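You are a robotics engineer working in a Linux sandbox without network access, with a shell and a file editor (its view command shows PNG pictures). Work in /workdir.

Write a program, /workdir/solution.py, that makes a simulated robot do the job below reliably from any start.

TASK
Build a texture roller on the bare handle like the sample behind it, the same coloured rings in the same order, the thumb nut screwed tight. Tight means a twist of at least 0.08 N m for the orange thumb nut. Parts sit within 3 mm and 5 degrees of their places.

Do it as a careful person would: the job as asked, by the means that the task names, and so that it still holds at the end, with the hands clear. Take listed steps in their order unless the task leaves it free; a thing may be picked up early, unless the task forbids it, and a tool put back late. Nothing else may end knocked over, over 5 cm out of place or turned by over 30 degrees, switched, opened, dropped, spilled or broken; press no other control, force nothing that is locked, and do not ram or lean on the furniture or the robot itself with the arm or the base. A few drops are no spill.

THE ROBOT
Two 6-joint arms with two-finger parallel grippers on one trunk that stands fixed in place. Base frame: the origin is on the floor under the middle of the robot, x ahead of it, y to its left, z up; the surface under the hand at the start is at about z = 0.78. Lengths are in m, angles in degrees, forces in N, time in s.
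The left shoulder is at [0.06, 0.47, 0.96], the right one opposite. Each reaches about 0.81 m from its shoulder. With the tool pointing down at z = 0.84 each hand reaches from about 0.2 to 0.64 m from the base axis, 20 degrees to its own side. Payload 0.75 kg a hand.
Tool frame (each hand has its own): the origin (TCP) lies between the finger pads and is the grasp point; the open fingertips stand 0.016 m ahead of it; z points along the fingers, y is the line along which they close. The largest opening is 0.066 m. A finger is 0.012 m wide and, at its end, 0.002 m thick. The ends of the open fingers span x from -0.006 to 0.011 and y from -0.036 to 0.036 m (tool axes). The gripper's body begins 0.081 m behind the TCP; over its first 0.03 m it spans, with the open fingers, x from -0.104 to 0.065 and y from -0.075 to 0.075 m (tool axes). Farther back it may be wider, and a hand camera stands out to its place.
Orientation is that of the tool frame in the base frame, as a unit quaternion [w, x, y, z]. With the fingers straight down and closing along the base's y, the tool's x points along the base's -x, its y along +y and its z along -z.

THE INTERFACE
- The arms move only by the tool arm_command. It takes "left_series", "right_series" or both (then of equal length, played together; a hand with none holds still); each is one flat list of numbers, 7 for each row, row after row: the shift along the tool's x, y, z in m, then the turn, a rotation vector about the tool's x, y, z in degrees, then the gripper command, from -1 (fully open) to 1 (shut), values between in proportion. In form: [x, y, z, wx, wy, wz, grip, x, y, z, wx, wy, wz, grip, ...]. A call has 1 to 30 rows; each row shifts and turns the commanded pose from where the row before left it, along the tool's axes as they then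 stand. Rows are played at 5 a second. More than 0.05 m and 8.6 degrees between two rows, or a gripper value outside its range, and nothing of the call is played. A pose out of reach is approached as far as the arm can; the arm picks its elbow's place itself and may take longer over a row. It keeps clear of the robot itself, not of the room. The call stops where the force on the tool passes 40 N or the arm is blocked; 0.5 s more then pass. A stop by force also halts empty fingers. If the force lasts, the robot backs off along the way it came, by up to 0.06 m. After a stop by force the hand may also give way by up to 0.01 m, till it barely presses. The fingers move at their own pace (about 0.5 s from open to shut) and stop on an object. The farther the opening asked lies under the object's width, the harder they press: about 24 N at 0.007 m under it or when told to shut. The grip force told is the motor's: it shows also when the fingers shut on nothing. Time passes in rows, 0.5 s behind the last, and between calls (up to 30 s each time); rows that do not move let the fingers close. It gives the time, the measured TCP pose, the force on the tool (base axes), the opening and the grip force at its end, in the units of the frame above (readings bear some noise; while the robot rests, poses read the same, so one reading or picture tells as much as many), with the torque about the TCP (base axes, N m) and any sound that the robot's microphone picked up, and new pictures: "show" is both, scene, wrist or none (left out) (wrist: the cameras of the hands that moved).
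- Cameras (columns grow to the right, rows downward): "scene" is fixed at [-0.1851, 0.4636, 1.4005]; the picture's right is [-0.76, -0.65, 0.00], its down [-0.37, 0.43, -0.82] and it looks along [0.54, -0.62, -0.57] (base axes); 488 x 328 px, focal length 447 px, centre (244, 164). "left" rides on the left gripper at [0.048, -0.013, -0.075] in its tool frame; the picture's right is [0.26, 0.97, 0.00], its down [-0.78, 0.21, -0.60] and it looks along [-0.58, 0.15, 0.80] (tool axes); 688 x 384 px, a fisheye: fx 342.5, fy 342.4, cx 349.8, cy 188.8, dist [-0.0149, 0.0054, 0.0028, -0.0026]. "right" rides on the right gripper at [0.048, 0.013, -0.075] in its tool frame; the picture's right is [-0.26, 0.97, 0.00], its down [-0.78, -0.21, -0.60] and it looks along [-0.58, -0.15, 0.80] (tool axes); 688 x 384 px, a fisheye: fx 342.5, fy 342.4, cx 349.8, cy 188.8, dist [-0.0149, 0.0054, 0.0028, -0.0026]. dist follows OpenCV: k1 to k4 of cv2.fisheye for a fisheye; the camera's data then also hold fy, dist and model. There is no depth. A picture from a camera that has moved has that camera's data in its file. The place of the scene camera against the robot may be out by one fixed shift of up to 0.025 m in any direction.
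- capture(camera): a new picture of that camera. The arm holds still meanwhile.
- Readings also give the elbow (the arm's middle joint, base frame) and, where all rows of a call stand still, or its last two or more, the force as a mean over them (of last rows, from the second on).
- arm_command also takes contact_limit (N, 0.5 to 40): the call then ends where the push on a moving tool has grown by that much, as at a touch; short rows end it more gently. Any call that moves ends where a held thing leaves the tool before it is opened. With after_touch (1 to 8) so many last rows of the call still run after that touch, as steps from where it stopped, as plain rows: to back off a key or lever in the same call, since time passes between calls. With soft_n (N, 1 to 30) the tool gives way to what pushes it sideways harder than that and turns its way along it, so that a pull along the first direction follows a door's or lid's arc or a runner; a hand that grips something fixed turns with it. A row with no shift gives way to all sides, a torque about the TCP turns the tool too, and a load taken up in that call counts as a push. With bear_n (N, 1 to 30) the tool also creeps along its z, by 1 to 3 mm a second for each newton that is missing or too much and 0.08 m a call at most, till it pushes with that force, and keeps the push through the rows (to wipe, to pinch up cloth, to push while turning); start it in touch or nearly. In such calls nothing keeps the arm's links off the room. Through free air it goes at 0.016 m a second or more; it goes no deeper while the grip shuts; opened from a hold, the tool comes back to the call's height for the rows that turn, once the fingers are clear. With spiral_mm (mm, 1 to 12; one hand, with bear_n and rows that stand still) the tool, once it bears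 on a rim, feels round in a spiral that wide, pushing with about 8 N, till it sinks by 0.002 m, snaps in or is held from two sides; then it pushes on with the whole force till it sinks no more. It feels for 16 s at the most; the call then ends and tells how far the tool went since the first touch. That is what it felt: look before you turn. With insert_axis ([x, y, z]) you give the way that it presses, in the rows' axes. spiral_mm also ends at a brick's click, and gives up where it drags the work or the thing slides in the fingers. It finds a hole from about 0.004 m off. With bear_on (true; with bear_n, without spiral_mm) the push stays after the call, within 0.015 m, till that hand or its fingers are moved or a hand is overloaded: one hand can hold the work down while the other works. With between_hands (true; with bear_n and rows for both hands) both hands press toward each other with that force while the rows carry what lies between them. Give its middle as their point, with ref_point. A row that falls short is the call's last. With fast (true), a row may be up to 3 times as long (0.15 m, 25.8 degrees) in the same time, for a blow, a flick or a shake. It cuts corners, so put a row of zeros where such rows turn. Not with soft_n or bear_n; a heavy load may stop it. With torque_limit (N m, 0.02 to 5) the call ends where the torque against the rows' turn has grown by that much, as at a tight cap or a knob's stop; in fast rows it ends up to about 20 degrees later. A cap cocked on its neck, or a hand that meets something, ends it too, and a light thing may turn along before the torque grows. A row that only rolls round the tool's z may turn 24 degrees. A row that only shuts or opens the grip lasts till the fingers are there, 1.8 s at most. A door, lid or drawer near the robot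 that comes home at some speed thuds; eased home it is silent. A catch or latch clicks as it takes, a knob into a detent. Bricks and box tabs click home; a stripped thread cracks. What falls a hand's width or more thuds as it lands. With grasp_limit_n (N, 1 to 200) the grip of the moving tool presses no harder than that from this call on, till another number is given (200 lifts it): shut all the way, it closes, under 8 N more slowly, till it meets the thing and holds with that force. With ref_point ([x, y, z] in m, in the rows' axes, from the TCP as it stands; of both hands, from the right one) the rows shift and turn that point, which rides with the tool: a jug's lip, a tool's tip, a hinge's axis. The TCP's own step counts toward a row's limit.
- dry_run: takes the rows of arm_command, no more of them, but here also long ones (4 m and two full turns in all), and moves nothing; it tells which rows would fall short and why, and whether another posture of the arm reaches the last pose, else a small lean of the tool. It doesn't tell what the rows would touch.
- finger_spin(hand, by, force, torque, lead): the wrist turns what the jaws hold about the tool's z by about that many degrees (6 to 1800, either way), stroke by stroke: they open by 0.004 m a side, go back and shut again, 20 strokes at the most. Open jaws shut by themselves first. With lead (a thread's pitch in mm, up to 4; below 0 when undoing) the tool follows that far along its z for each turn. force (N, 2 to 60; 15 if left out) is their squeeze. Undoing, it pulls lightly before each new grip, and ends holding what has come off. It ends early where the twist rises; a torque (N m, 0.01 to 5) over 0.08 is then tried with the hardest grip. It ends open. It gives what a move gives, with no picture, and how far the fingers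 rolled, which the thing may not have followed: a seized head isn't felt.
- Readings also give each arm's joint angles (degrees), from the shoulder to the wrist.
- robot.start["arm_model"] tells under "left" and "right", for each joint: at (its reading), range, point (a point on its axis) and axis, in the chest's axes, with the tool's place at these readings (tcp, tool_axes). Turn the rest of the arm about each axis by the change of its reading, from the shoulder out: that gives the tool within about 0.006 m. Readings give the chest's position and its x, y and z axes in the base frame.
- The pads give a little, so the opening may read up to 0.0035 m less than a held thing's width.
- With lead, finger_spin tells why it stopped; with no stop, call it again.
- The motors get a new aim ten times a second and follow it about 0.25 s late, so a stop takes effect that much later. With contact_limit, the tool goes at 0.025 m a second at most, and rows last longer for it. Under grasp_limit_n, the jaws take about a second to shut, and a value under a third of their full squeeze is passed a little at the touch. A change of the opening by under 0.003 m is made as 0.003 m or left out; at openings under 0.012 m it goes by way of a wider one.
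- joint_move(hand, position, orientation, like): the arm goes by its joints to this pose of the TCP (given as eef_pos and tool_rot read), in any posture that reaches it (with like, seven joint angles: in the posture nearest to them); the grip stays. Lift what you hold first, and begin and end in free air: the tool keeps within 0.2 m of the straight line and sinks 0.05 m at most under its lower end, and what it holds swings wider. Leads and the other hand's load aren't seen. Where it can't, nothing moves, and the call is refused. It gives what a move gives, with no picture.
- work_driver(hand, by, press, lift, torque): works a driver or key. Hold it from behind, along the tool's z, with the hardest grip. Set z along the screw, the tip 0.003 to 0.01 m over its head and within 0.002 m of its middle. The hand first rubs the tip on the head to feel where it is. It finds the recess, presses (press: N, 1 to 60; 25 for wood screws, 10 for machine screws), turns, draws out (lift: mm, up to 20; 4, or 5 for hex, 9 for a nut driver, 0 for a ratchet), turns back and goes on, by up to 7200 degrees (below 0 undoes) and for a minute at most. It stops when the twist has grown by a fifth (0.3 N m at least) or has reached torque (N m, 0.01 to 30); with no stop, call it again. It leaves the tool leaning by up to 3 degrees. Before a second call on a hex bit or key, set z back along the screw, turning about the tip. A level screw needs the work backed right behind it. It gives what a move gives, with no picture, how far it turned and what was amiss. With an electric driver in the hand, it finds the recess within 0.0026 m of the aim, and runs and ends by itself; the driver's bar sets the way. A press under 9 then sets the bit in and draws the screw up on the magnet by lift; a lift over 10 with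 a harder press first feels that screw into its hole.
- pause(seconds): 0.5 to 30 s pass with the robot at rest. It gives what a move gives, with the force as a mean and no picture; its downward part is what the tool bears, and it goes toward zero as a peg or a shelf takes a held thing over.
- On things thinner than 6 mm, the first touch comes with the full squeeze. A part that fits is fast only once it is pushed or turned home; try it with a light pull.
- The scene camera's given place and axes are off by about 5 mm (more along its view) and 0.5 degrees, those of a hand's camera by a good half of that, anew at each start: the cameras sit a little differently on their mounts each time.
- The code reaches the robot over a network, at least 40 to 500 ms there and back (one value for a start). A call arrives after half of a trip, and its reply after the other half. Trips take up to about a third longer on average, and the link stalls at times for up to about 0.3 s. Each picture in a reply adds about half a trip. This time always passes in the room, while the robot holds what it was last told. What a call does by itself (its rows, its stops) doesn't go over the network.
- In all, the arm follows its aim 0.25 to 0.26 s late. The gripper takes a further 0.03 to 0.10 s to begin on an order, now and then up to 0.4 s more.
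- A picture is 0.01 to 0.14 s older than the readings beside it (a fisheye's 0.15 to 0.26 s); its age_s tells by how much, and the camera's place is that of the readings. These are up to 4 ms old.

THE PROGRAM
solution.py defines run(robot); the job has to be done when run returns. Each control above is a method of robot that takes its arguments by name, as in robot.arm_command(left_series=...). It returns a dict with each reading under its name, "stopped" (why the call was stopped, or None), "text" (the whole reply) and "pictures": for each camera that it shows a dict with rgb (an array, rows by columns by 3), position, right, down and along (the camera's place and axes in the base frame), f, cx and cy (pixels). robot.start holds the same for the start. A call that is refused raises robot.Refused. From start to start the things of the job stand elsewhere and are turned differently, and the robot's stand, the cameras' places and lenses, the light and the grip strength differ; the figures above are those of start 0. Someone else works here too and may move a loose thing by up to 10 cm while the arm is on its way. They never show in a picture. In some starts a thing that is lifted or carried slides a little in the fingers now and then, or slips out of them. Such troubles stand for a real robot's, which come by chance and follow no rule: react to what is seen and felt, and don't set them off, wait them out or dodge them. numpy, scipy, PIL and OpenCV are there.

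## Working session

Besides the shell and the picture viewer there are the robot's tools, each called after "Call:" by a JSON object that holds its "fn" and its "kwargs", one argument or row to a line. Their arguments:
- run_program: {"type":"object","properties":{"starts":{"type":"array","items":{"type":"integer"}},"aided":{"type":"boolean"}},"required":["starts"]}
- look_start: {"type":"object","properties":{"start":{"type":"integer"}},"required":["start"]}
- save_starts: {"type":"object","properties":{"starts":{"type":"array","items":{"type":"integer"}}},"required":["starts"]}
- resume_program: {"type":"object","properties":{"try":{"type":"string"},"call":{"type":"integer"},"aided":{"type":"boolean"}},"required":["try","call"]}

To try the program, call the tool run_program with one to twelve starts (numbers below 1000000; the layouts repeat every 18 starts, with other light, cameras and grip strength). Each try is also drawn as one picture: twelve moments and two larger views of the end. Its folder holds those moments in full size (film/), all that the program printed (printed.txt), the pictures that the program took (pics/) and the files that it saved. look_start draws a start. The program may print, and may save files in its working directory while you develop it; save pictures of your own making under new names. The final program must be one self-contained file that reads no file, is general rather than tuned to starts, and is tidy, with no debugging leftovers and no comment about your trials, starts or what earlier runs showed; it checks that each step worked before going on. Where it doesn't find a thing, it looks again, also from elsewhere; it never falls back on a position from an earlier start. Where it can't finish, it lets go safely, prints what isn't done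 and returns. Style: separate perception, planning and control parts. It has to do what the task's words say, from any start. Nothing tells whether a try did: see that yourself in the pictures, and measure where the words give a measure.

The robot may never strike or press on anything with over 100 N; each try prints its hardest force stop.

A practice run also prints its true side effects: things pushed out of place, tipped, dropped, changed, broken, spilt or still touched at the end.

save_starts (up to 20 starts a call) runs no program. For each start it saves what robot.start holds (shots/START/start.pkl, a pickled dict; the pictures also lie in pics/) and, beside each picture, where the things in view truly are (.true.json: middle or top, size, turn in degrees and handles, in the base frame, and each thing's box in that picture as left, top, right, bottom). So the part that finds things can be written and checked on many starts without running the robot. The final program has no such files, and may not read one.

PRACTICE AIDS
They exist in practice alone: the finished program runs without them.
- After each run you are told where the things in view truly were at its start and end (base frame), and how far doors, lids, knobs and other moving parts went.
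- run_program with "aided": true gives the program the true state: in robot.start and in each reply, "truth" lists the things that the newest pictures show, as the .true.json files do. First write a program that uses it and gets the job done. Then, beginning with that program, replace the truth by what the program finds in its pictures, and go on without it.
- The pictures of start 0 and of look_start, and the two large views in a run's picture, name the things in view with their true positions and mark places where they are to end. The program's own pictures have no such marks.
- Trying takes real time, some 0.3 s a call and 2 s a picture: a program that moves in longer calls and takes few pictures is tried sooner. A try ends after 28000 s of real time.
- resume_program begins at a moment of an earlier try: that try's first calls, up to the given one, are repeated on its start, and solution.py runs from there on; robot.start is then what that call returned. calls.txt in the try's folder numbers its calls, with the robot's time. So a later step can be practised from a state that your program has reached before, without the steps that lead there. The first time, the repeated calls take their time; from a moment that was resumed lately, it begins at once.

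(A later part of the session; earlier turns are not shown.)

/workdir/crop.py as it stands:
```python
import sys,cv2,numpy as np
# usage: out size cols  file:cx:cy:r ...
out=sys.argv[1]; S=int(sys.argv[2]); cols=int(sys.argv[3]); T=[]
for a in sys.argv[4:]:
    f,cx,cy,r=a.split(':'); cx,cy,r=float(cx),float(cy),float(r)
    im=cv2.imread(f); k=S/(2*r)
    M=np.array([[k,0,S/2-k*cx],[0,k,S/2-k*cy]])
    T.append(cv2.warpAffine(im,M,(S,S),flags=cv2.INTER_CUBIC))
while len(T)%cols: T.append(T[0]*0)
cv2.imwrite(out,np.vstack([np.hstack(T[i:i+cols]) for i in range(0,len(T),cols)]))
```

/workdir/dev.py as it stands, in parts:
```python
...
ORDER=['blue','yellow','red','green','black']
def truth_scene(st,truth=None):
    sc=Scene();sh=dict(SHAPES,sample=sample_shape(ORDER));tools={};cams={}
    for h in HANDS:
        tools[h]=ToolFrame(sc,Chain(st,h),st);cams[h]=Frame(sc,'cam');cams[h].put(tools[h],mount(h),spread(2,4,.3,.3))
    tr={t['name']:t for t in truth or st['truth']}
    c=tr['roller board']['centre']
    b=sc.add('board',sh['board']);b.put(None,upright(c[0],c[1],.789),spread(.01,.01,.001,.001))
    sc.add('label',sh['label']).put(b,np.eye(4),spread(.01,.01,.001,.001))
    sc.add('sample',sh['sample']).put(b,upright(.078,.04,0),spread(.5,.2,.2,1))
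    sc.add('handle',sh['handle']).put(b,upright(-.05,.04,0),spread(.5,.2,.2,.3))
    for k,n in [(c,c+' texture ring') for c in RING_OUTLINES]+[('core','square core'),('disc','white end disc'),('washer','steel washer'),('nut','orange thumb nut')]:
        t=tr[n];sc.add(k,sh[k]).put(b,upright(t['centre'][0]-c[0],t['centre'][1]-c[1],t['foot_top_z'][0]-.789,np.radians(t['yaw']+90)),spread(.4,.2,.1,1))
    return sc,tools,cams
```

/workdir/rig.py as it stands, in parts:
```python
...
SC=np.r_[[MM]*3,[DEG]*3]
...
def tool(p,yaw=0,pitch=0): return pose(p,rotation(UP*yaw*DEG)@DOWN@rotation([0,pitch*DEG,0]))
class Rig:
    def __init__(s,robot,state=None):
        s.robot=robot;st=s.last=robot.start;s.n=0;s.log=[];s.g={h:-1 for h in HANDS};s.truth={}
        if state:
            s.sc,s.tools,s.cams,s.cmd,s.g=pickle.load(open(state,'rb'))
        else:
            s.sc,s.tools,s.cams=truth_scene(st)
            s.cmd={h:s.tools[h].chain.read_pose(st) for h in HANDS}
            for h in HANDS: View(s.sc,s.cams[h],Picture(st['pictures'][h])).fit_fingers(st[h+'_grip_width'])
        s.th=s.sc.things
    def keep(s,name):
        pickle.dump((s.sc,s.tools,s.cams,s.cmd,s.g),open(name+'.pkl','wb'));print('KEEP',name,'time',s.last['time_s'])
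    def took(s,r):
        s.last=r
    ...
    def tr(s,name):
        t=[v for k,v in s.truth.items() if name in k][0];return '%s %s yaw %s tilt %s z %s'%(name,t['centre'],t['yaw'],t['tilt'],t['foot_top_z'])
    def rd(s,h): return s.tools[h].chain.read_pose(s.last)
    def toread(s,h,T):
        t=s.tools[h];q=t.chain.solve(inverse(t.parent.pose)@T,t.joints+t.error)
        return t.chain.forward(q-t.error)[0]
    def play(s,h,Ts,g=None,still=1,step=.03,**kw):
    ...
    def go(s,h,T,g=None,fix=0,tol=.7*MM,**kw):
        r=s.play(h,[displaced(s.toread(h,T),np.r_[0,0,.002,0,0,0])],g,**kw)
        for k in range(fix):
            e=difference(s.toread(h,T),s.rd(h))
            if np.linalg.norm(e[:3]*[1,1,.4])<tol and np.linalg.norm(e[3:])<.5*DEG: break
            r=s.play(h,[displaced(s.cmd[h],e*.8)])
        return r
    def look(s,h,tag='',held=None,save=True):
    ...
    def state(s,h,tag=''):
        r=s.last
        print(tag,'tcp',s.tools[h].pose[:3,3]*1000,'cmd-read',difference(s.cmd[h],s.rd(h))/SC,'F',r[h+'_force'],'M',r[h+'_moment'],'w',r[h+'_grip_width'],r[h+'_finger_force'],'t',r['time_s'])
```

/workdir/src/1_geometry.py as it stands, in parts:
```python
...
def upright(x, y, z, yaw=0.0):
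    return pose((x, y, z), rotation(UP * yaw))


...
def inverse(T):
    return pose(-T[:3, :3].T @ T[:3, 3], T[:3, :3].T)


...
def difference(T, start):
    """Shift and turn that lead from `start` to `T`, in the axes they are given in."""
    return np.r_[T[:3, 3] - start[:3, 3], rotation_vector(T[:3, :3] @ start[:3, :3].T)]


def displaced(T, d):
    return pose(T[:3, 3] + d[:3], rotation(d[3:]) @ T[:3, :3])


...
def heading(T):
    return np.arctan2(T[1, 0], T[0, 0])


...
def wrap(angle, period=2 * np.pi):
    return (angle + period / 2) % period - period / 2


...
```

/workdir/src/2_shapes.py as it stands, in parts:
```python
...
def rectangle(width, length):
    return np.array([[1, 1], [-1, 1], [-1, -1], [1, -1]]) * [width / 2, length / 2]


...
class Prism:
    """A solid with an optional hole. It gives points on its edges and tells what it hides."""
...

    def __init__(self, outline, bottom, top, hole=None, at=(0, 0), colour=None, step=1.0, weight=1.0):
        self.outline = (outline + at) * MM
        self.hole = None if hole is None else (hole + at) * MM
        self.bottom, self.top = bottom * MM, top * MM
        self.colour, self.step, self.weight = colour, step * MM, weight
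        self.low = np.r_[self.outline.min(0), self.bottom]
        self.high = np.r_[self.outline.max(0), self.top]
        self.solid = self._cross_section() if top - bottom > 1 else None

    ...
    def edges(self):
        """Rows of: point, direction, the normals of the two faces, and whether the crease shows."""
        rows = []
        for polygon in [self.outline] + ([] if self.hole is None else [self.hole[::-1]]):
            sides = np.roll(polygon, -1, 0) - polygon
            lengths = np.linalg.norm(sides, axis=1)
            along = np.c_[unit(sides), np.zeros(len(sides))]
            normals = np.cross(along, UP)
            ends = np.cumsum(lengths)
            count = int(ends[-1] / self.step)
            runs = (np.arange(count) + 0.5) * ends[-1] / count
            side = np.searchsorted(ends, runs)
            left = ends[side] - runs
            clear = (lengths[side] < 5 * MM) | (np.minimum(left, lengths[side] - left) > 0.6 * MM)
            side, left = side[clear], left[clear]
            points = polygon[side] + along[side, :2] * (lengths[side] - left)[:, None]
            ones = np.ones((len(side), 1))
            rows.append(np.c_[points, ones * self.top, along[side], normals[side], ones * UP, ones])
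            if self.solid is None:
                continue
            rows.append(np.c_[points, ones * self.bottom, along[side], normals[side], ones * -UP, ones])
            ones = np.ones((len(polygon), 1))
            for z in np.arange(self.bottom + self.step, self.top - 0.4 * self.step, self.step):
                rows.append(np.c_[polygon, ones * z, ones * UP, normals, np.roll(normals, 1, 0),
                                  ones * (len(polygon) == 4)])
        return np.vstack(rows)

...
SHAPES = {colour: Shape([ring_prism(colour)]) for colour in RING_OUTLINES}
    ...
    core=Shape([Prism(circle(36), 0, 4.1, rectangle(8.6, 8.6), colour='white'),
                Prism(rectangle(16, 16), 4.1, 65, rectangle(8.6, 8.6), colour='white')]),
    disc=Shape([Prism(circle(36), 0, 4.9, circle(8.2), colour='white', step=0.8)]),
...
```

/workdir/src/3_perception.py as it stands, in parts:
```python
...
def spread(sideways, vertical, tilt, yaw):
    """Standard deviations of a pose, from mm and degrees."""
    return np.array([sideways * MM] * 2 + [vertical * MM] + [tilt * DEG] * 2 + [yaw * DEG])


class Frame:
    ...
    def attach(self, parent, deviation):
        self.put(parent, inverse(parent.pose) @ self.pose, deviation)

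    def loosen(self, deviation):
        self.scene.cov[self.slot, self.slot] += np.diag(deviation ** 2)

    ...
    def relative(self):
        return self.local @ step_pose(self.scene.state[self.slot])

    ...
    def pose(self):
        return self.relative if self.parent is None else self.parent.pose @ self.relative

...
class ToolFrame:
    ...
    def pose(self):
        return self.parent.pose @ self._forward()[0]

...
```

View /workdir/v/a.png

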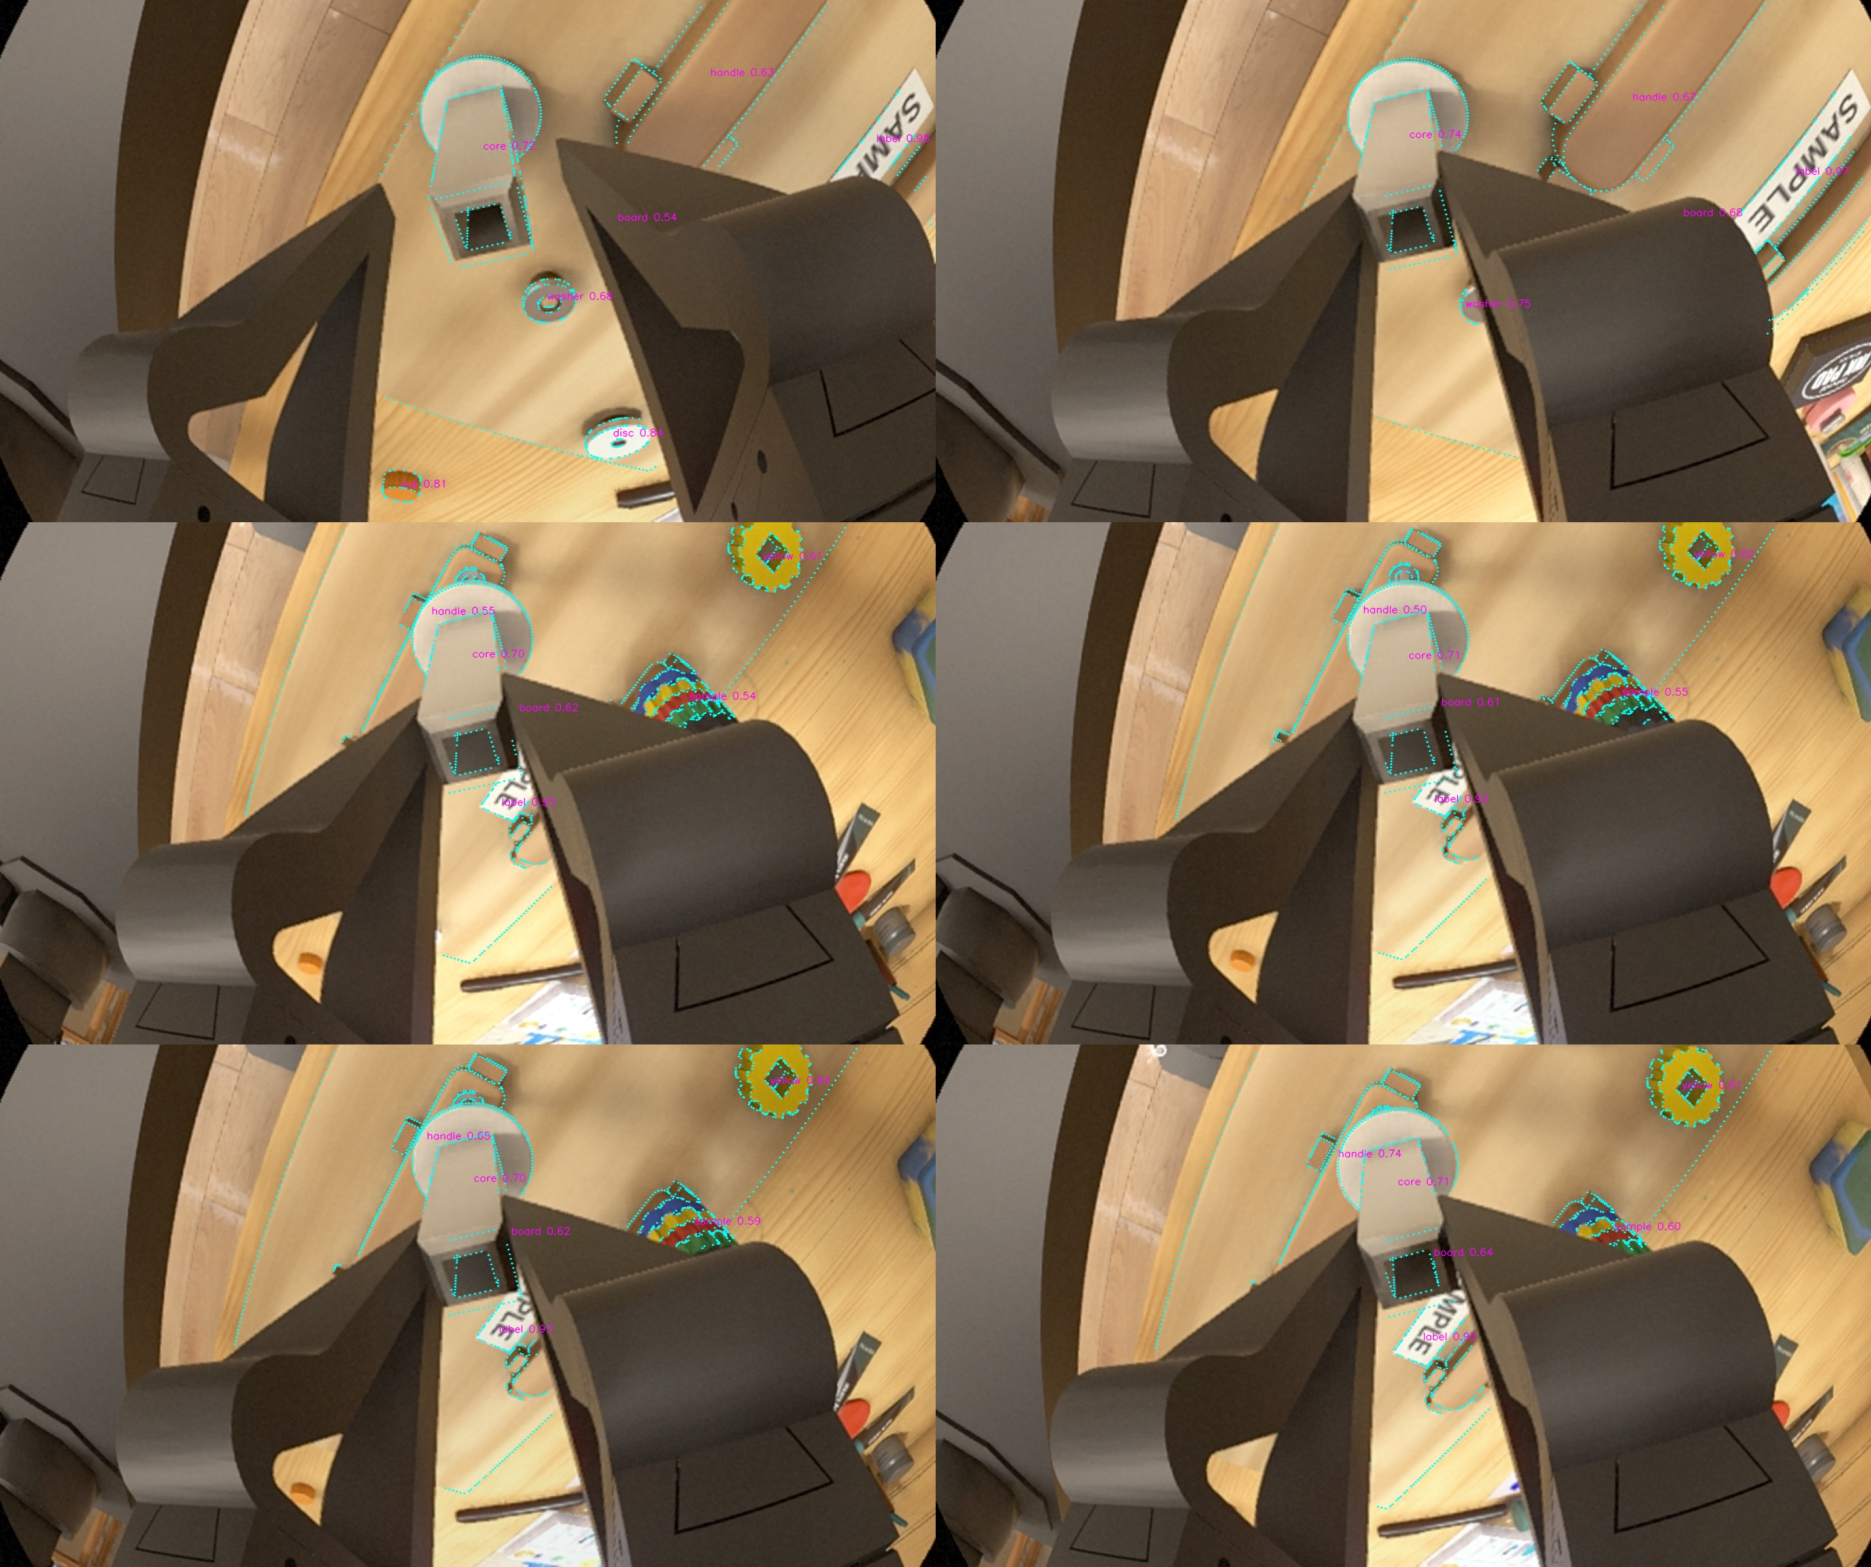

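```bash
cd /workdir && ls runs/006_start0/pics | grep png | tr '\n' ' '; tail -30 runs/006_start0/calls.txt | cut -c1-100 | head -12; P=runs/006_start0/pics; F=($(ls $P/*right.png)); python3 crop.py v/a.png 600 3 ${F[5]}:352:100:60 ${F[6]}:350:150:60 ${F[7]}:350:150:60 ${F[2]}:340:130:70 v/L024.png:330:100:60 v/L019.png:322:110:50
```

```text
000_left.png 000_right.png 000_scene.png 003_right.png 006_right.png 009_right.png 011_right.png 017_right.png 023_right.png 025_right.png 028_right.png 031_right.png 037_right.png 042_right.png 046_right.png 048_right.png 051_right.png 053_right.png 055_right.png 057_right.png 060_right.png 062_right.png 064_right.png 066_right.png 069_right.png 071_right.png 073_right.png 35 39.4 s capture
36 40.8 s arm_command
37 41.8 s arm_command
38 42.8 s arm_command
39 42.9 s capture
40 44.2 s arm_command
41 44.3 s capture
42 45.6 s arm_command
43 45.7 s capture
44 47.1 s arm_command
45 47.2 s capture
46 48.6 s arm_command
```

View /workdir/v/a.png

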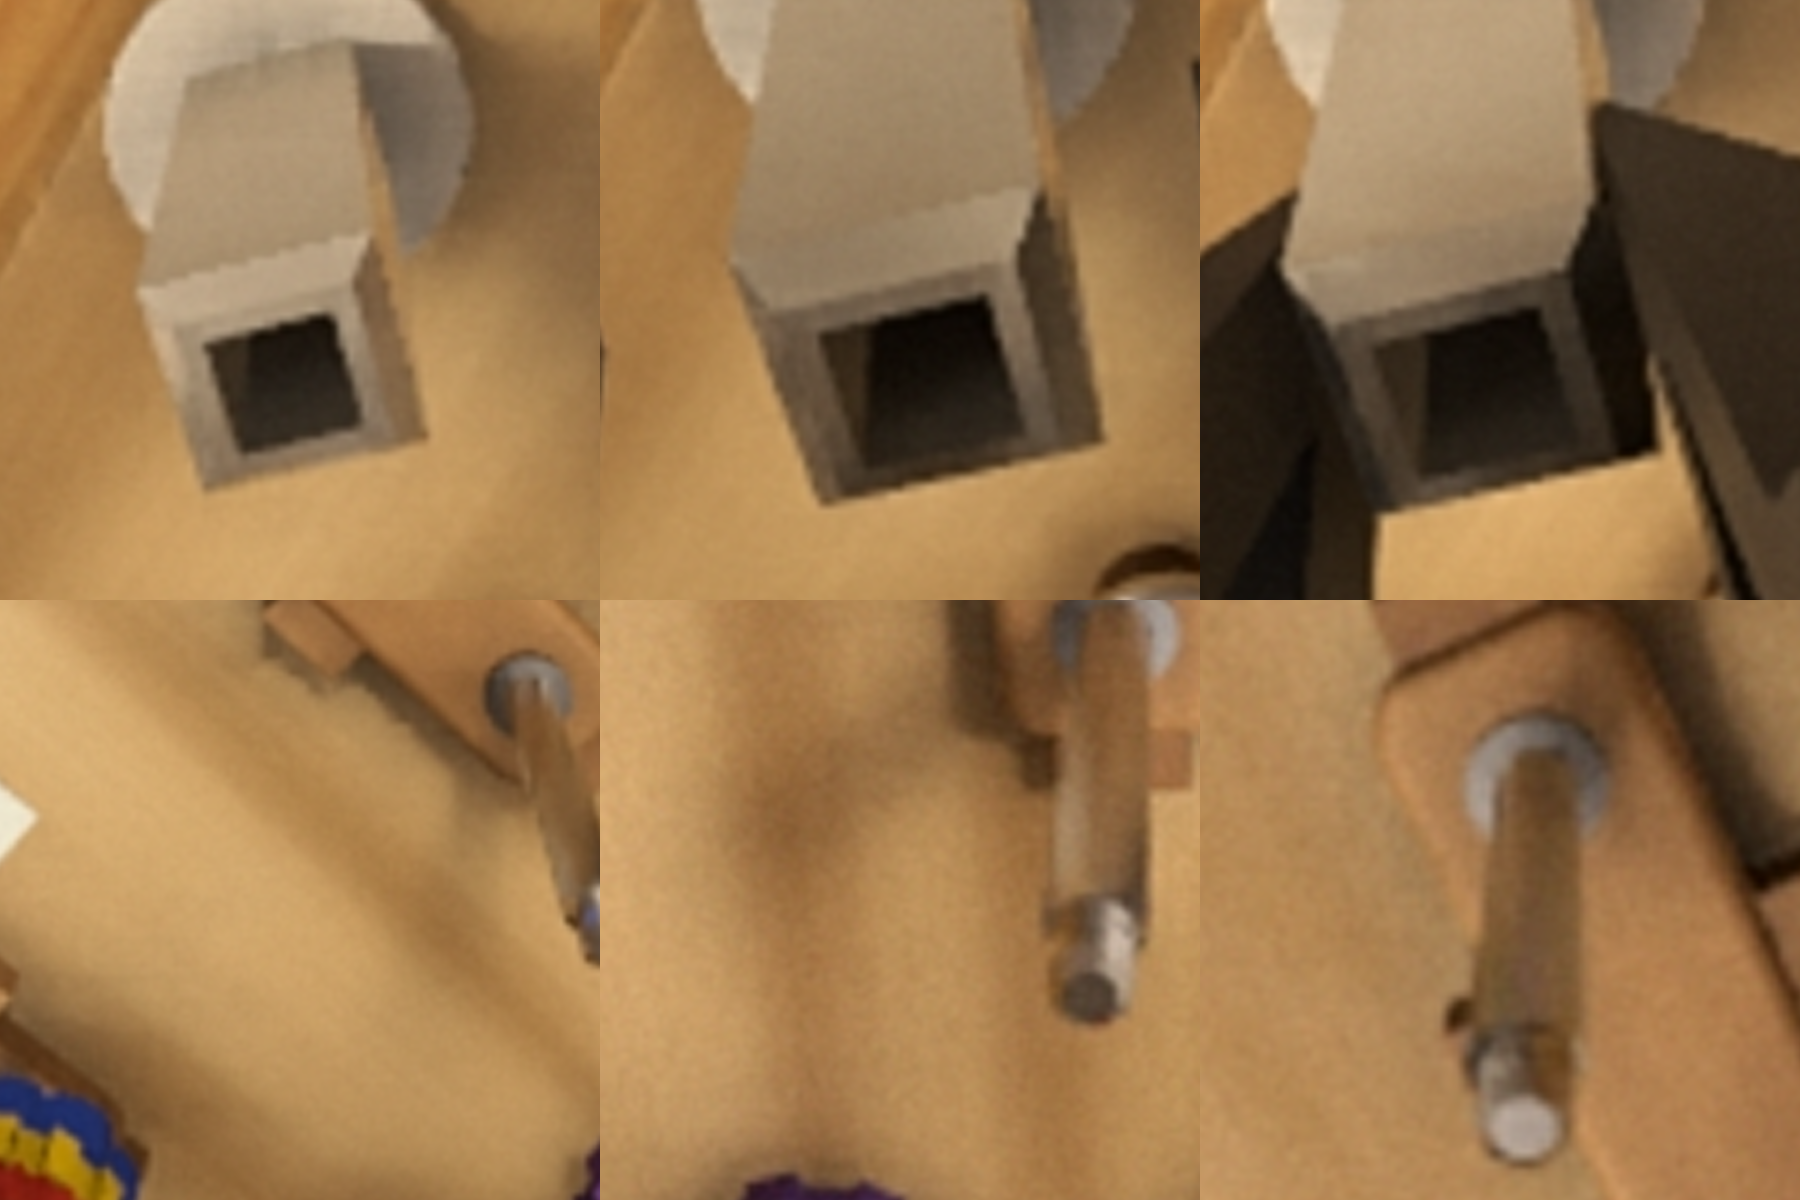

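```bash
cd /workdir && python3 - <<'E'
s=open('src/2_shapes.py').read()
s=s.replace('''                Prism(rectangle(16, 16), 4.1, 65, rectangle(8.6, 8.6), colour='white')]),''','''                Prism(rectangle(16, 16), 4.1, 61.2, colour='white'),
                Prism(rectangle(12, 12), 61.2, 65, rectangle(8.6, 8.6), walls=False)]),''')
s=s.replace("step=1.0, weight=1.0):","step=1.0, weight=1.0, walls=True):")
s=s.replace("self.colour, self.step, self.weight = colour, step * MM, weight","self.colour, self.step, self.weight, self.walls = colour, step * MM, weight, walls")
s=s.replace("            if self.solid is None:\n                continue","            if self.solid is None or not self.walls:\n                continue")
open('src/2_shapes.py','w').write(s)
s=open('rig.py').read()
s=s.replace("        s.th=s.sc.things\n","        s.th=s.sc.things\n        for n,t in s.th.items():\n            if n!='sample': t.shape=SHAPES[n]\n")
s+='''
    def servo(s,h,goal,gain=.8,dz=None,**kw):
        e=difference(s.toread(h,goal),s.rd(h))*gain
        if dz is not None: e[2]=dz
        return s.play(h,[displaced(s.cmd[h],e)],**kw)
import builtins
LOG=open('log.txt','w') if __name__!='__main__' and 'runs' in __import__('os').getcwd() else None
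def print(*a): builtins.print(*a,file=LOG,flush=True)
'''
open('rig.py','w').write(s)
E
cat > solution.py <<'E'
import sys; sys.path.insert(0,'/workdir')
from rig import *
def run(robot):
    R=Rig(robot,'/workdir/runs/006_start0/a.pkl');th=R.th;h='right';c=th['core'];H=th['handle']
    rng=np.random.default_rng(1)
    def rel(): return (inverse(H.pose)@c.pose)[:3,3]*1000
    c.loosen(spread(1,1,1,1));R.look(h);print('hand',c.relative[:3,3]*1000)
    for trial in range(6):
        A=H.pose;yaw=heading(c.pose)
        def goal(z): return A@upright(0,0,z,yaw)@inverse(c.relative)
        for j in range(8):
            if np.abs(rel()[:2]).max()<.8 and abs(rel()[2]-105)<2: break
            R.servo(h,goal(.105))
        R.look(h,'al');print('trial',trial,'aligned',j,rel(),R.tr('core'))
        for j in range(20):
            if rel()[2]<95.0: break
            R.servo(h,goal(rel()[2]/1000),.6,dz=-.002);print('   ',rel())
        R.look(h,'dn');print(' down',rel(),R.tr('core'))
        R.play(h,[],g=1-.019/.033,still=3);c.attach(H,spread(1,2,2,3));robot.capture(camera=h);r=robot.capture(camera=h);R.truth.update({t['name']:t for t in r['truth']})
        print(' released',R.last[h+'_grip_width'],R.tr('core'),R.tr('handle'))
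        C=R.cmd[h]
        for k,a in enumerate((.003,.005,.007)):
            if R.truth['square core']['foot_top_z'][0]<.87: break
            R.play(h,[C@pose([0,y,0]) for y in(a,a,-a,-a,0)]);r=robot.capture(camera=h);R.truth.update({t['name']:t for t in r['truth']})
            print(' wiggled',a,R.tr('core'),R.tr('handle'))
        z=R.truth['square core']['foot_top_z'][0]-.789
        c.put(H,upright(0,0,z,np.radians(R.truth['square core']['yaw'])),spread(.5,1,1,2));R.play(h,[],g=0);R.look(h,'rel');print(' seen',rel())
        G=tool(c.pose[:3,3]+[0,0,.065+.016-.020],wrap(heading(c.pose)+.5,np.pi/2)/DEG-.5/DEG)@pose([-.0035,0,0])
        R.go(h,G,fix=5);R.look(h,'re');R.play(h,[],g=1,still=4);c.attach(R.tools[h],spread(2,1,2,3));R.look(h,'sh');yaw=heading(c.pose)
        for j in range(40):
            if rel()[2]>104: break
            R.servo(h,goal(rel()[2]/1000),.6,dz=.008)
        c.loosen(spread(1,1,1,1));H.loosen(spread(.5,.01,.2,.2));R.look(h,'up');print(' up',rel(),R.tr('core'),R.tr('handle'))
E
```

```text
(no output)
```

Call:
{"fn": "resume_program", "kwargs": {
  "try": "006_start0",
  "call": 39,
  "aided": true
}}

```text
start 0: the program ran to its end; ended at 245 s after 225 calls; force stops 0; side effects: tr core is still touched; picture: runs/007_start0/film.png
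truly, at the start (base frame, m): square core middle [0.266, -0.146, 0.822], turned -45.0 degrees; blue texture ring middle [0.368, 0.203, 0.795], turned -90.0 degrees; yellow texture ring middle [0.446, 0.123, 0.795], turned -90.0 degrees; red texture ring middle [0.29, 0.203, 0.795], turned -90.0 degrees; green texture ring middle [0.29, 0.123, 0.795], turned -90.0 degrees; black texture ring middle [0.446, 0.203, 0.795], turned -90.0 degrees; white end disc middle [0.418, -0.257, 0.799], turned -90.0 degrees; steel washer middle [0.323, -0.193, 0.798], turned -90.0 degrees; orange thumb nut middle [0.349, -0.396, 0.787], turned -26.0 degrees; bare roller handle middle [0.318, -0.053, 0.84], turned -90.0 degrees; sample roller middle [0.446, -0.049, 0.842], turned -90.0 degrees; roller board middle [0.368, -0.025, 0.79], turned -90.0 degrees; purple texture ring middle [0.368, 0.123, 0.795], turned -90.0 degrees; black marker middle [0.553, -0.298, 0.788], turned -137.0 degrees; black ink pad lid middle [0.593, -0.124, 0.794], turned -138.0 degrees; black ink pad middle [0.593, -0.124, 0.787], turned -138.0 degrees
truly, at the end (base frame, m): square core middle [0.32, 0.017, 0.935], turned -30.0 degrees; blue texture ring middle [0.368, 0.203, 0.795], turned -90.0 degrees; yellow texture ring middle [0.446, 0.123, 0.795], turned -90.0 degrees; red texture ring middle [0.29, 0.203, 0.795], turned -90.0 degrees; green texture ring middle [0.29, 0.123, 0.795], turned -90.0 degrees; black texture ring middle [0.446, 0.203, 0.795], turned -90.0 degrees; white end disc middle [0.418, -0.257, 0.799], turned -90.0 degrees; steel washer middle [0.323, -0.193, 0.798], turned -90.0 degrees; orange thumb nut middle [0.349, -0.396, 0.787], turned -26.0 degrees; bare roller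 handle middle [0.318, -0.052, 0.84], turned -90.0 degrees; sample roller middle [0.446, -0.049, 0.842], turned -90.0 degrees; roller board middle [0.368, -0.025, 0.79], turned -90.0 degrees; purple texture ring middle [0.368, 0.123, 0.795], turned -90.0 degrees; black ink pad lid middle [0.593, -0.124, 0.794], turned -138.0 degrees; black ink pad middle [0.593, -0.124, 0.787], turned -138.0 degrees; white paper scrap middle [0.604, -0.196, 0.78], its own corners [[0.57, -0.192, 0.78], [0.578, -0.256, 0.78], [0.633, -0.18, 0.78], [0.633, -0.153, 0.78]], 100% lying open
```

```bash
cd /workdir && d=$(ls -d runs/* | tail -1); echo $d; cat $d/log.txt | cut -c1-200
```

```text
runs/007_start0
hand [ 3.87 -0.26 60.35]
trial 0 aligned 1 [  0.22   0.63 105.21] core [0.318, 0.015, 0.926] yaw -45.0 tilt 1 z [0.893, 0.959]
    [  0.08   0.11 102.68]
    [  0.01  -0.45 104.63]
    [  0.01  -0.44 104.72]
    [  0.17  -0.14 104.69]
    [  0.89   0.97 104.24]
    [  0.56   0.89 100.47]
    [  0.53   0.77 100.28]
    [-0.25 -1.14 99.63]
    [-0.25 -1.03 99.56]
    [ 0.85  1.41 94.74]
 down [ 0.91  1.36 94.77] core [0.319, 0.015, 0.915] yaw -45.0 tilt 1 z [0.883, 0.948]
 released 0.019 core [0.318, 0.015, 0.84] yaw -44.0 tilt 0 z [0.807, 0.872] handle [0.318, -0.053, 0.84] yaw -90.0 tilt 0 z [0.789, 0.891]
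 seen [-0.29 -0.44 18.56]
 up [  0.02   1.04 106.69] core [0.318, 0.015, 0.927] yaw -44.0 tilt 1 z [0.894, 0.96] handle [0.318, -0.053, 0.84] yaw -90.0 tilt 0 z [0.789, 0.891]
trial 1 aligned 3 [  0.4    0.64 105.09] core [0.319, 0.015, 0.925] yaw -44.0 tilt 0 z [0.893, 0.958]
    [  0.16   0.29 105.19]
    [  0.43   0.83 105.13]
    [  0.21   0.09 103.69]
    [ -0.1   -0.13 102.16]
    [ 0.04 -0.38 97.26]
    [-0.56 -1.39 93.63]
 down [-0.57 -1.29 93.49] core [0.318, 0.013, 0.914] yaw -44.0 tilt 0 z [0.881, 0.947]
 released 0.019 core [0.318, 0.015, 0.84] yaw -34.0 tilt 0 z [0.807, 0.872] handle [0.318, -0.053, 0.84] yaw -90.0 tilt 0 z [0.789, 0.891]
 seen [-0.42 -0.17 18.43]
 up [  1.37   0.85 107.99] core [0.319, 0.015, 0.929] yaw -35.0 tilt 1 z [0.896, 0.962] handle [0.318, -0.052, 0.84] yaw -90.0 tilt 0 z [0.789, 0.891]
trial 2 aligned 3 [ -0.6   -0.91 104.92] core [0.317, 0.014, 0.926] yaw -34.0 tilt 0 z [0.893, 0.959]
    [ -0.51  -0.59 105.41]
    [  0.01   0.42 101.8 ]
    [-0.54  0.51 99.76]
    [-0.1  -0.25 97.14]
    [-0.43 -0.32 94.74]
 down [-0.15 -0.28 94.78] core [0.318, 0.015, 0.916] yaw -34.0 tilt 0 z [0.883, 0.949]
 released 0.019 core [0.318, 0.015, 0.84] yaw -28.0 tilt 0 z [0.807, 0.872] handle [0.318, -0.052, 0.84] yaw -90.0 tilt 0 z [0.789, 0.891]
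 seen [-0.1  -0.09 18.43]
 up [  0.81   0.24 113.68] core [0.319, 0.015, 0.935] yaw -28.0 tilt 1 z [0.902, 0.968] handle [0.318, -0.052, 0.84] yaw -90.0 tilt 0 z [0.789, 0.891]
trial 3 aligned 5 [  0.62   0.35 103.57] core [0.319, 0.015, 0.924] yaw -28.0 tilt 0 z [0.892, 0.957]
    [-0.63 -0.03 99.22]
    [-0.76 -0.19 99.02]
    [-0.36  0.38 97.54]
    [-0.77 -0.5  92.84]
 down [-0.88 -0.41 92.86] core [0.317, 0.015, 0.914] yaw -28.0 tilt 0 z [0.881, 0.947]
 released 0.019 core [0.318, 0.015, 0.84] yaw -32.0 tilt 0 z [0.807, 0.872] handle [0.318, -0.052, 0.84] yaw -90.0 tilt 0 z [0.789, 0.891]
 seen [ 0.22 -0.2  18.55]
 up [ -0.96  -0.27 110.06] core [0.318, 0.015, 0.932] yaw -32.0 tilt 0 z [0.899, 0.965] handle [0.318, -0.052, 0.84] yaw -90.0 tilt 0 z [0.789, 0.891]
trial 4 aligned 6 [  0.32  -0.17 106.03] core [0.319, 0.015, 0.927] yaw -32.0 tilt 0 z [0.894, 0.959]
    [ -0.7   -0.68 103.04]
    [ -0.98  -0.58 101.13]
    [  0.58   1.99 100.23]
    [-0.42  0.34 93.85]
 down [-0.28  0.04 93.69] core [0.318, 0.015, 0.914] yaw -31.0 tilt 0 z [0.882, 0.947]
 released 0.019 core [0.318, 0.015, 0.84] yaw -31.0 tilt 0 z [0.807, 0.872] handle [0.318, -0.052, 0.84] yaw -90.0 tilt 0 z [0.789, 0.891]
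 seen [-0.12 -0.25 18.46]
 up [  0.03   0.3  104.68] core [0.318, 0.015, 0.926] yaw -30.0 tilt 0 z [0.893, 0.959] handle [0.318, -0.052, 0.84] yaw -90.0 tilt 0 z [0.789, 0.891]
trial 5 aligned 0 [  0.1    0.3  104.75] core [0.318, 0.016, 0.926] yaw -30.0 tilt 0 z [0.893, 0.959]
    [  0.49   0.93 105.62]
    [ -0.56   0.69 104.45]
    [ -0.44   0.97 104.59]
    [ -0.75   0.23 100.12]
    [-1.14 -0.5  97.74]
    [-0.82 -0.01 97.76]
    [ 0.33  0.93 96.68]
    [ 0.41  0.91 94.49]
 down [ 0.35  0.87 94.65] core [0.318, 0.016, 0.911] yaw -30.0 tilt 0 z [0.878, 0.944]
 released 0.019 core [0.318, 0.016, 0.84] yaw -30.0 tilt 0 z [0.807, 0.872] handle [0.318, -0.052, 0.84] yaw -90.0 tilt 0 z [0.789, 0.891]
 seen [-0.15  0.23 18.61]
 up [  1.7    2.32 114.33] core [0.32, 0.017, 0.935] yaw -30.0 tilt 1 z [0.902, 0.969] handle [0.318, -0.052, 0.84] yaw -90.0 tilt 0 z [0.789, 0.891]
```

```bash
cd /workdir && cat >> rig.py <<'E'
TN=dict(core='square core',disc='white end disc',washer='steel washer',nut='orange thumb nut',**{c:c+' texture ring' for c in RING_OUTLINES})
def pick(R,h,name,tipz,yaw=None,x=.0035,open_to=.018,**kw):
    c=R.th[name];w=.016 if name=='core' else c.shape.width
    if yaw is None: yaw=wrap(heading(c.pose),np.pi/2)/DEG
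    G=lambda dz=0: tool(c.pose[:3,3]+[0,0,tipz+.016+dz],yaw)@pose([-x,0,0])
    R.play(h,[displaced(R.cmd[h],np.r_[0,0,max(0,.935-R.tools[h].pose[2,3]),0,0,0]),R.toread(h,G(.935-G()[2,3]))])
    R.go(h,G(.03),g=max(-1,1-(w+open_to)/.033));R.look(h,'hover')
    for j in range(12):
        e=difference(G(),R.tools[h].pose)
        if np.abs(e[:2]).max()<.0012 and abs(e[2])<.001: break
        R.servo(h,G(),.8)
    R.look(h,'at');print(name,'at',j,difference(G(),R.tools[h].pose)/SC)
    R.play(h,[],g=1,still=4,**kw);c.attach(R.tools[h],spread(2,1,2,4));R.look(h,'shut');R.state(h,' shut')
    print(' in hand',c.relative[:3,3]*1000,c.relative[:3,2]/DEG,R.tr(TN[name]))
    R.play(h,[displaced(R.cmd[h],np.r_[0,0,.94-R.tools[h].pose[2,3],0,0,0])]);c.loosen(spread(1,1,2,2));R.look(h,'up')
    print(' in hand',c.relative[:3,3]*1000,c.relative[:3,2]/DEG,R.tr(TN[name]))
def put(R,h,name,yaw,zhover,zrel,seat,release=True):
    c=R.th[name];H=R.th['handle']
    def rel(): return (inverse(H.pose)@c.pose)[:3,3]*1000
    yaw=heading(c.pose)+(0 if yaw is None else wrap(yaw-heading(c.pose),np.pi/2))
    def goal(z): return H.pose@upright(0,0,z,yaw)@inverse(c.relative)
    R.go(h,goal(.122),fix=1);c.loosen(spread(.3,.3,.3,.3));R.look(h,'over')
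    for j in range(10):
        if np.abs(rel()[:2]).max()<.8 and abs(rel()[2]-zhover)<2: break
        R.servo(h,goal(zhover/1000))
    c.loosen(spread(.1,.1,.1,.1));R.look(h,'al');print(' aligned',j,rel(),R.tr(TN[name]))
    for j in range(22):
        if rel()[2]<zrel: break
        R.servo(h,goal(rel()[2]/1000),.6,dz=-.0025);print('   ',rel(),R.last[h+'_force'])
    c.loosen(spread(.5,.5,1,1));R.look(h,'dn');print(' down',rel(),R.tr(TN[name]),R.tr('core'),R.tr('handle'))
    if not release: return
    r=R.play(h,[],g=1-(R.last[h+'_grip_width']+.008)/.033,still=3);print([l for l in r['text'].split('\n') if 'ound' in l])
    c.put(H,upright(0,0,seat,heading(c.pose)),spread(.5,.5,1,3))
    R.play(h,[displaced(R.cmd[h],np.r_[0,0,.935-R.tools[h].pose[2,3],0,0,0])]);R.th['core'].loosen(spread(.3,.1,.3,3));R.look(h,'rel')
    print(' released',rel(),c.pose[:2,2]/DEG,R.tr(TN[name]),R.tr('core'),R.tr('handle'))
E
cat > solution.py <<'E'
import sys; sys.path.insert(0,'/workdir')
from rig import *
def run(robot):
    R=Rig(robot,'/workdir/runs/006_start0/a.pkl');th=R.th;h='right';c=th['core'];H=th['handle']
    c.loosen(spread(1,1,1,1));R.look(h)
    put(R,h,'core',None,105,95,.0185)
    R.go('right',tool([.32,-.26,1.0]));h='left'
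    for p,y in (((.30,.14,1.0),0),((.33,.10,.95),-60),((.33,.04,.94),40),((.30,.02,.94),0)):
        R.go(h,tool(p,y));R.look(h,'cal')
    R.keep('core')
    for k,n in enumerate(ORDER):
        pick(R,h,n,.003);put(R,h,n,heading(c.pose),100,75,.0226+.012*k)
    R.go('left',tool([.30,.26,1.0]));R.keep('rings');h='right'
    pick(R,h,'disc',-.001,0);put(R,h,'disc',None,105,95,.0835);R.keep('disc')
    pick(R,h,'washer',-.002,0);put(R,h,'washer',None,105,95,.0885);R.keep('washer')
    pick(R,h,'nut',.004,0,x=0);R.keep('nut')
E
```

```text
(no output)
```

Call:
{"fn": "resume_program", "kwargs": {
  "try": "006_start0",
  "call": 39,
  "aided": true
}}

```text
start 0: the program ran to its end; ended at 337 s after 282 calls; force stops 0; side effects: tr nut is still touched; picture: runs/008_start0/film.png
truly, at the start (base frame, m): square core middle [0.266, -0.146, 0.822], turned -45.0 degrees; blue texture ring middle [0.368, 0.203, 0.795], turned -90.0 degrees; yellow texture ring middle [0.446, 0.123, 0.795], turned -90.0 degrees; red texture ring middle [0.29, 0.203, 0.795], turned -90.0 degrees; green texture ring middle [0.29, 0.123, 0.795], turned -90.0 degrees; black texture ring middle [0.446, 0.203, 0.795], turned -90.0 degrees; white end disc middle [0.418, -0.257, 0.799], turned -90.0 degrees; steel washer middle [0.323, -0.193, 0.798], turned -90.0 degrees; orange thumb nut middle [0.349, -0.396, 0.787], turned -26.0 degrees; bare roller handle middle [0.318, -0.053, 0.84], turned -90.0 degrees; sample roller middle [0.446, -0.049, 0.842], turned -90.0 degrees; roller board middle [0.368, -0.025, 0.79], turned -90.0 degrees; purple texture ring middle [0.368, 0.123, 0.795], turned -90.0 degrees; black marker middle [0.553, -0.298, 0.788],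 turned -137.0 degrees; black ink pad lid middle [0.593, -0.124, 0.794], turned -138.0 degrees; black ink pad middle [0.593, -0.124, 0.787], turned -138.0 degrees
truly, at the end (base frame, m): square core middle [0.317, 0.015, 0.84], turned -47.0 degrees; blue texture ring middle [0.317, 0.015, 0.818], turned -47.0 degrees; yellow texture ring middle [0.317, 0.015, 0.83], turned -47.0 degrees; red texture ring middle [0.317, 0.014, 0.842], turned -48.0 degrees; green texture ring middle [0.317, 0.015, 0.854], turned -47.0 degrees; black texture ring middle [0.316, 0.015, 0.866], turned -47.0 degrees; white end disc middle [0.317, 0.014, 0.875], turned -91.0 degrees; steel washer middle [0.317, 0.014, 0.879], turned -112.0 degrees; orange thumb nut middle [0.344, -0.402, 0.92], turned -27.0 degrees; purple texture ring middle [0.367, 0.122, 0.795], turned -90.0 degrees; black marker middle [0.553, -0.298, 0.788], turned -137.0 degrees; ochre paint tube cap middle [0.613, -0.24, 0.799], turned 118.0 degrees; sample roller middle [0.445, -0.05, 0.842], turned -90.0 degrees; white paper scrap middle [0.604, -0.196, 0.78], its own corners [[0.57, -0.192, 0.78], [0.578, -0.256, 0.78], [0.633, -0.18, 0.78], [0.633, -0.153, 0.78]], 100% lying open; paint palette middle [0.675, -0.354, 0.788], turned -89.0 degrees; roller board middle [0.367, -0.026, 0.79], turned -90.0 degrees
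```

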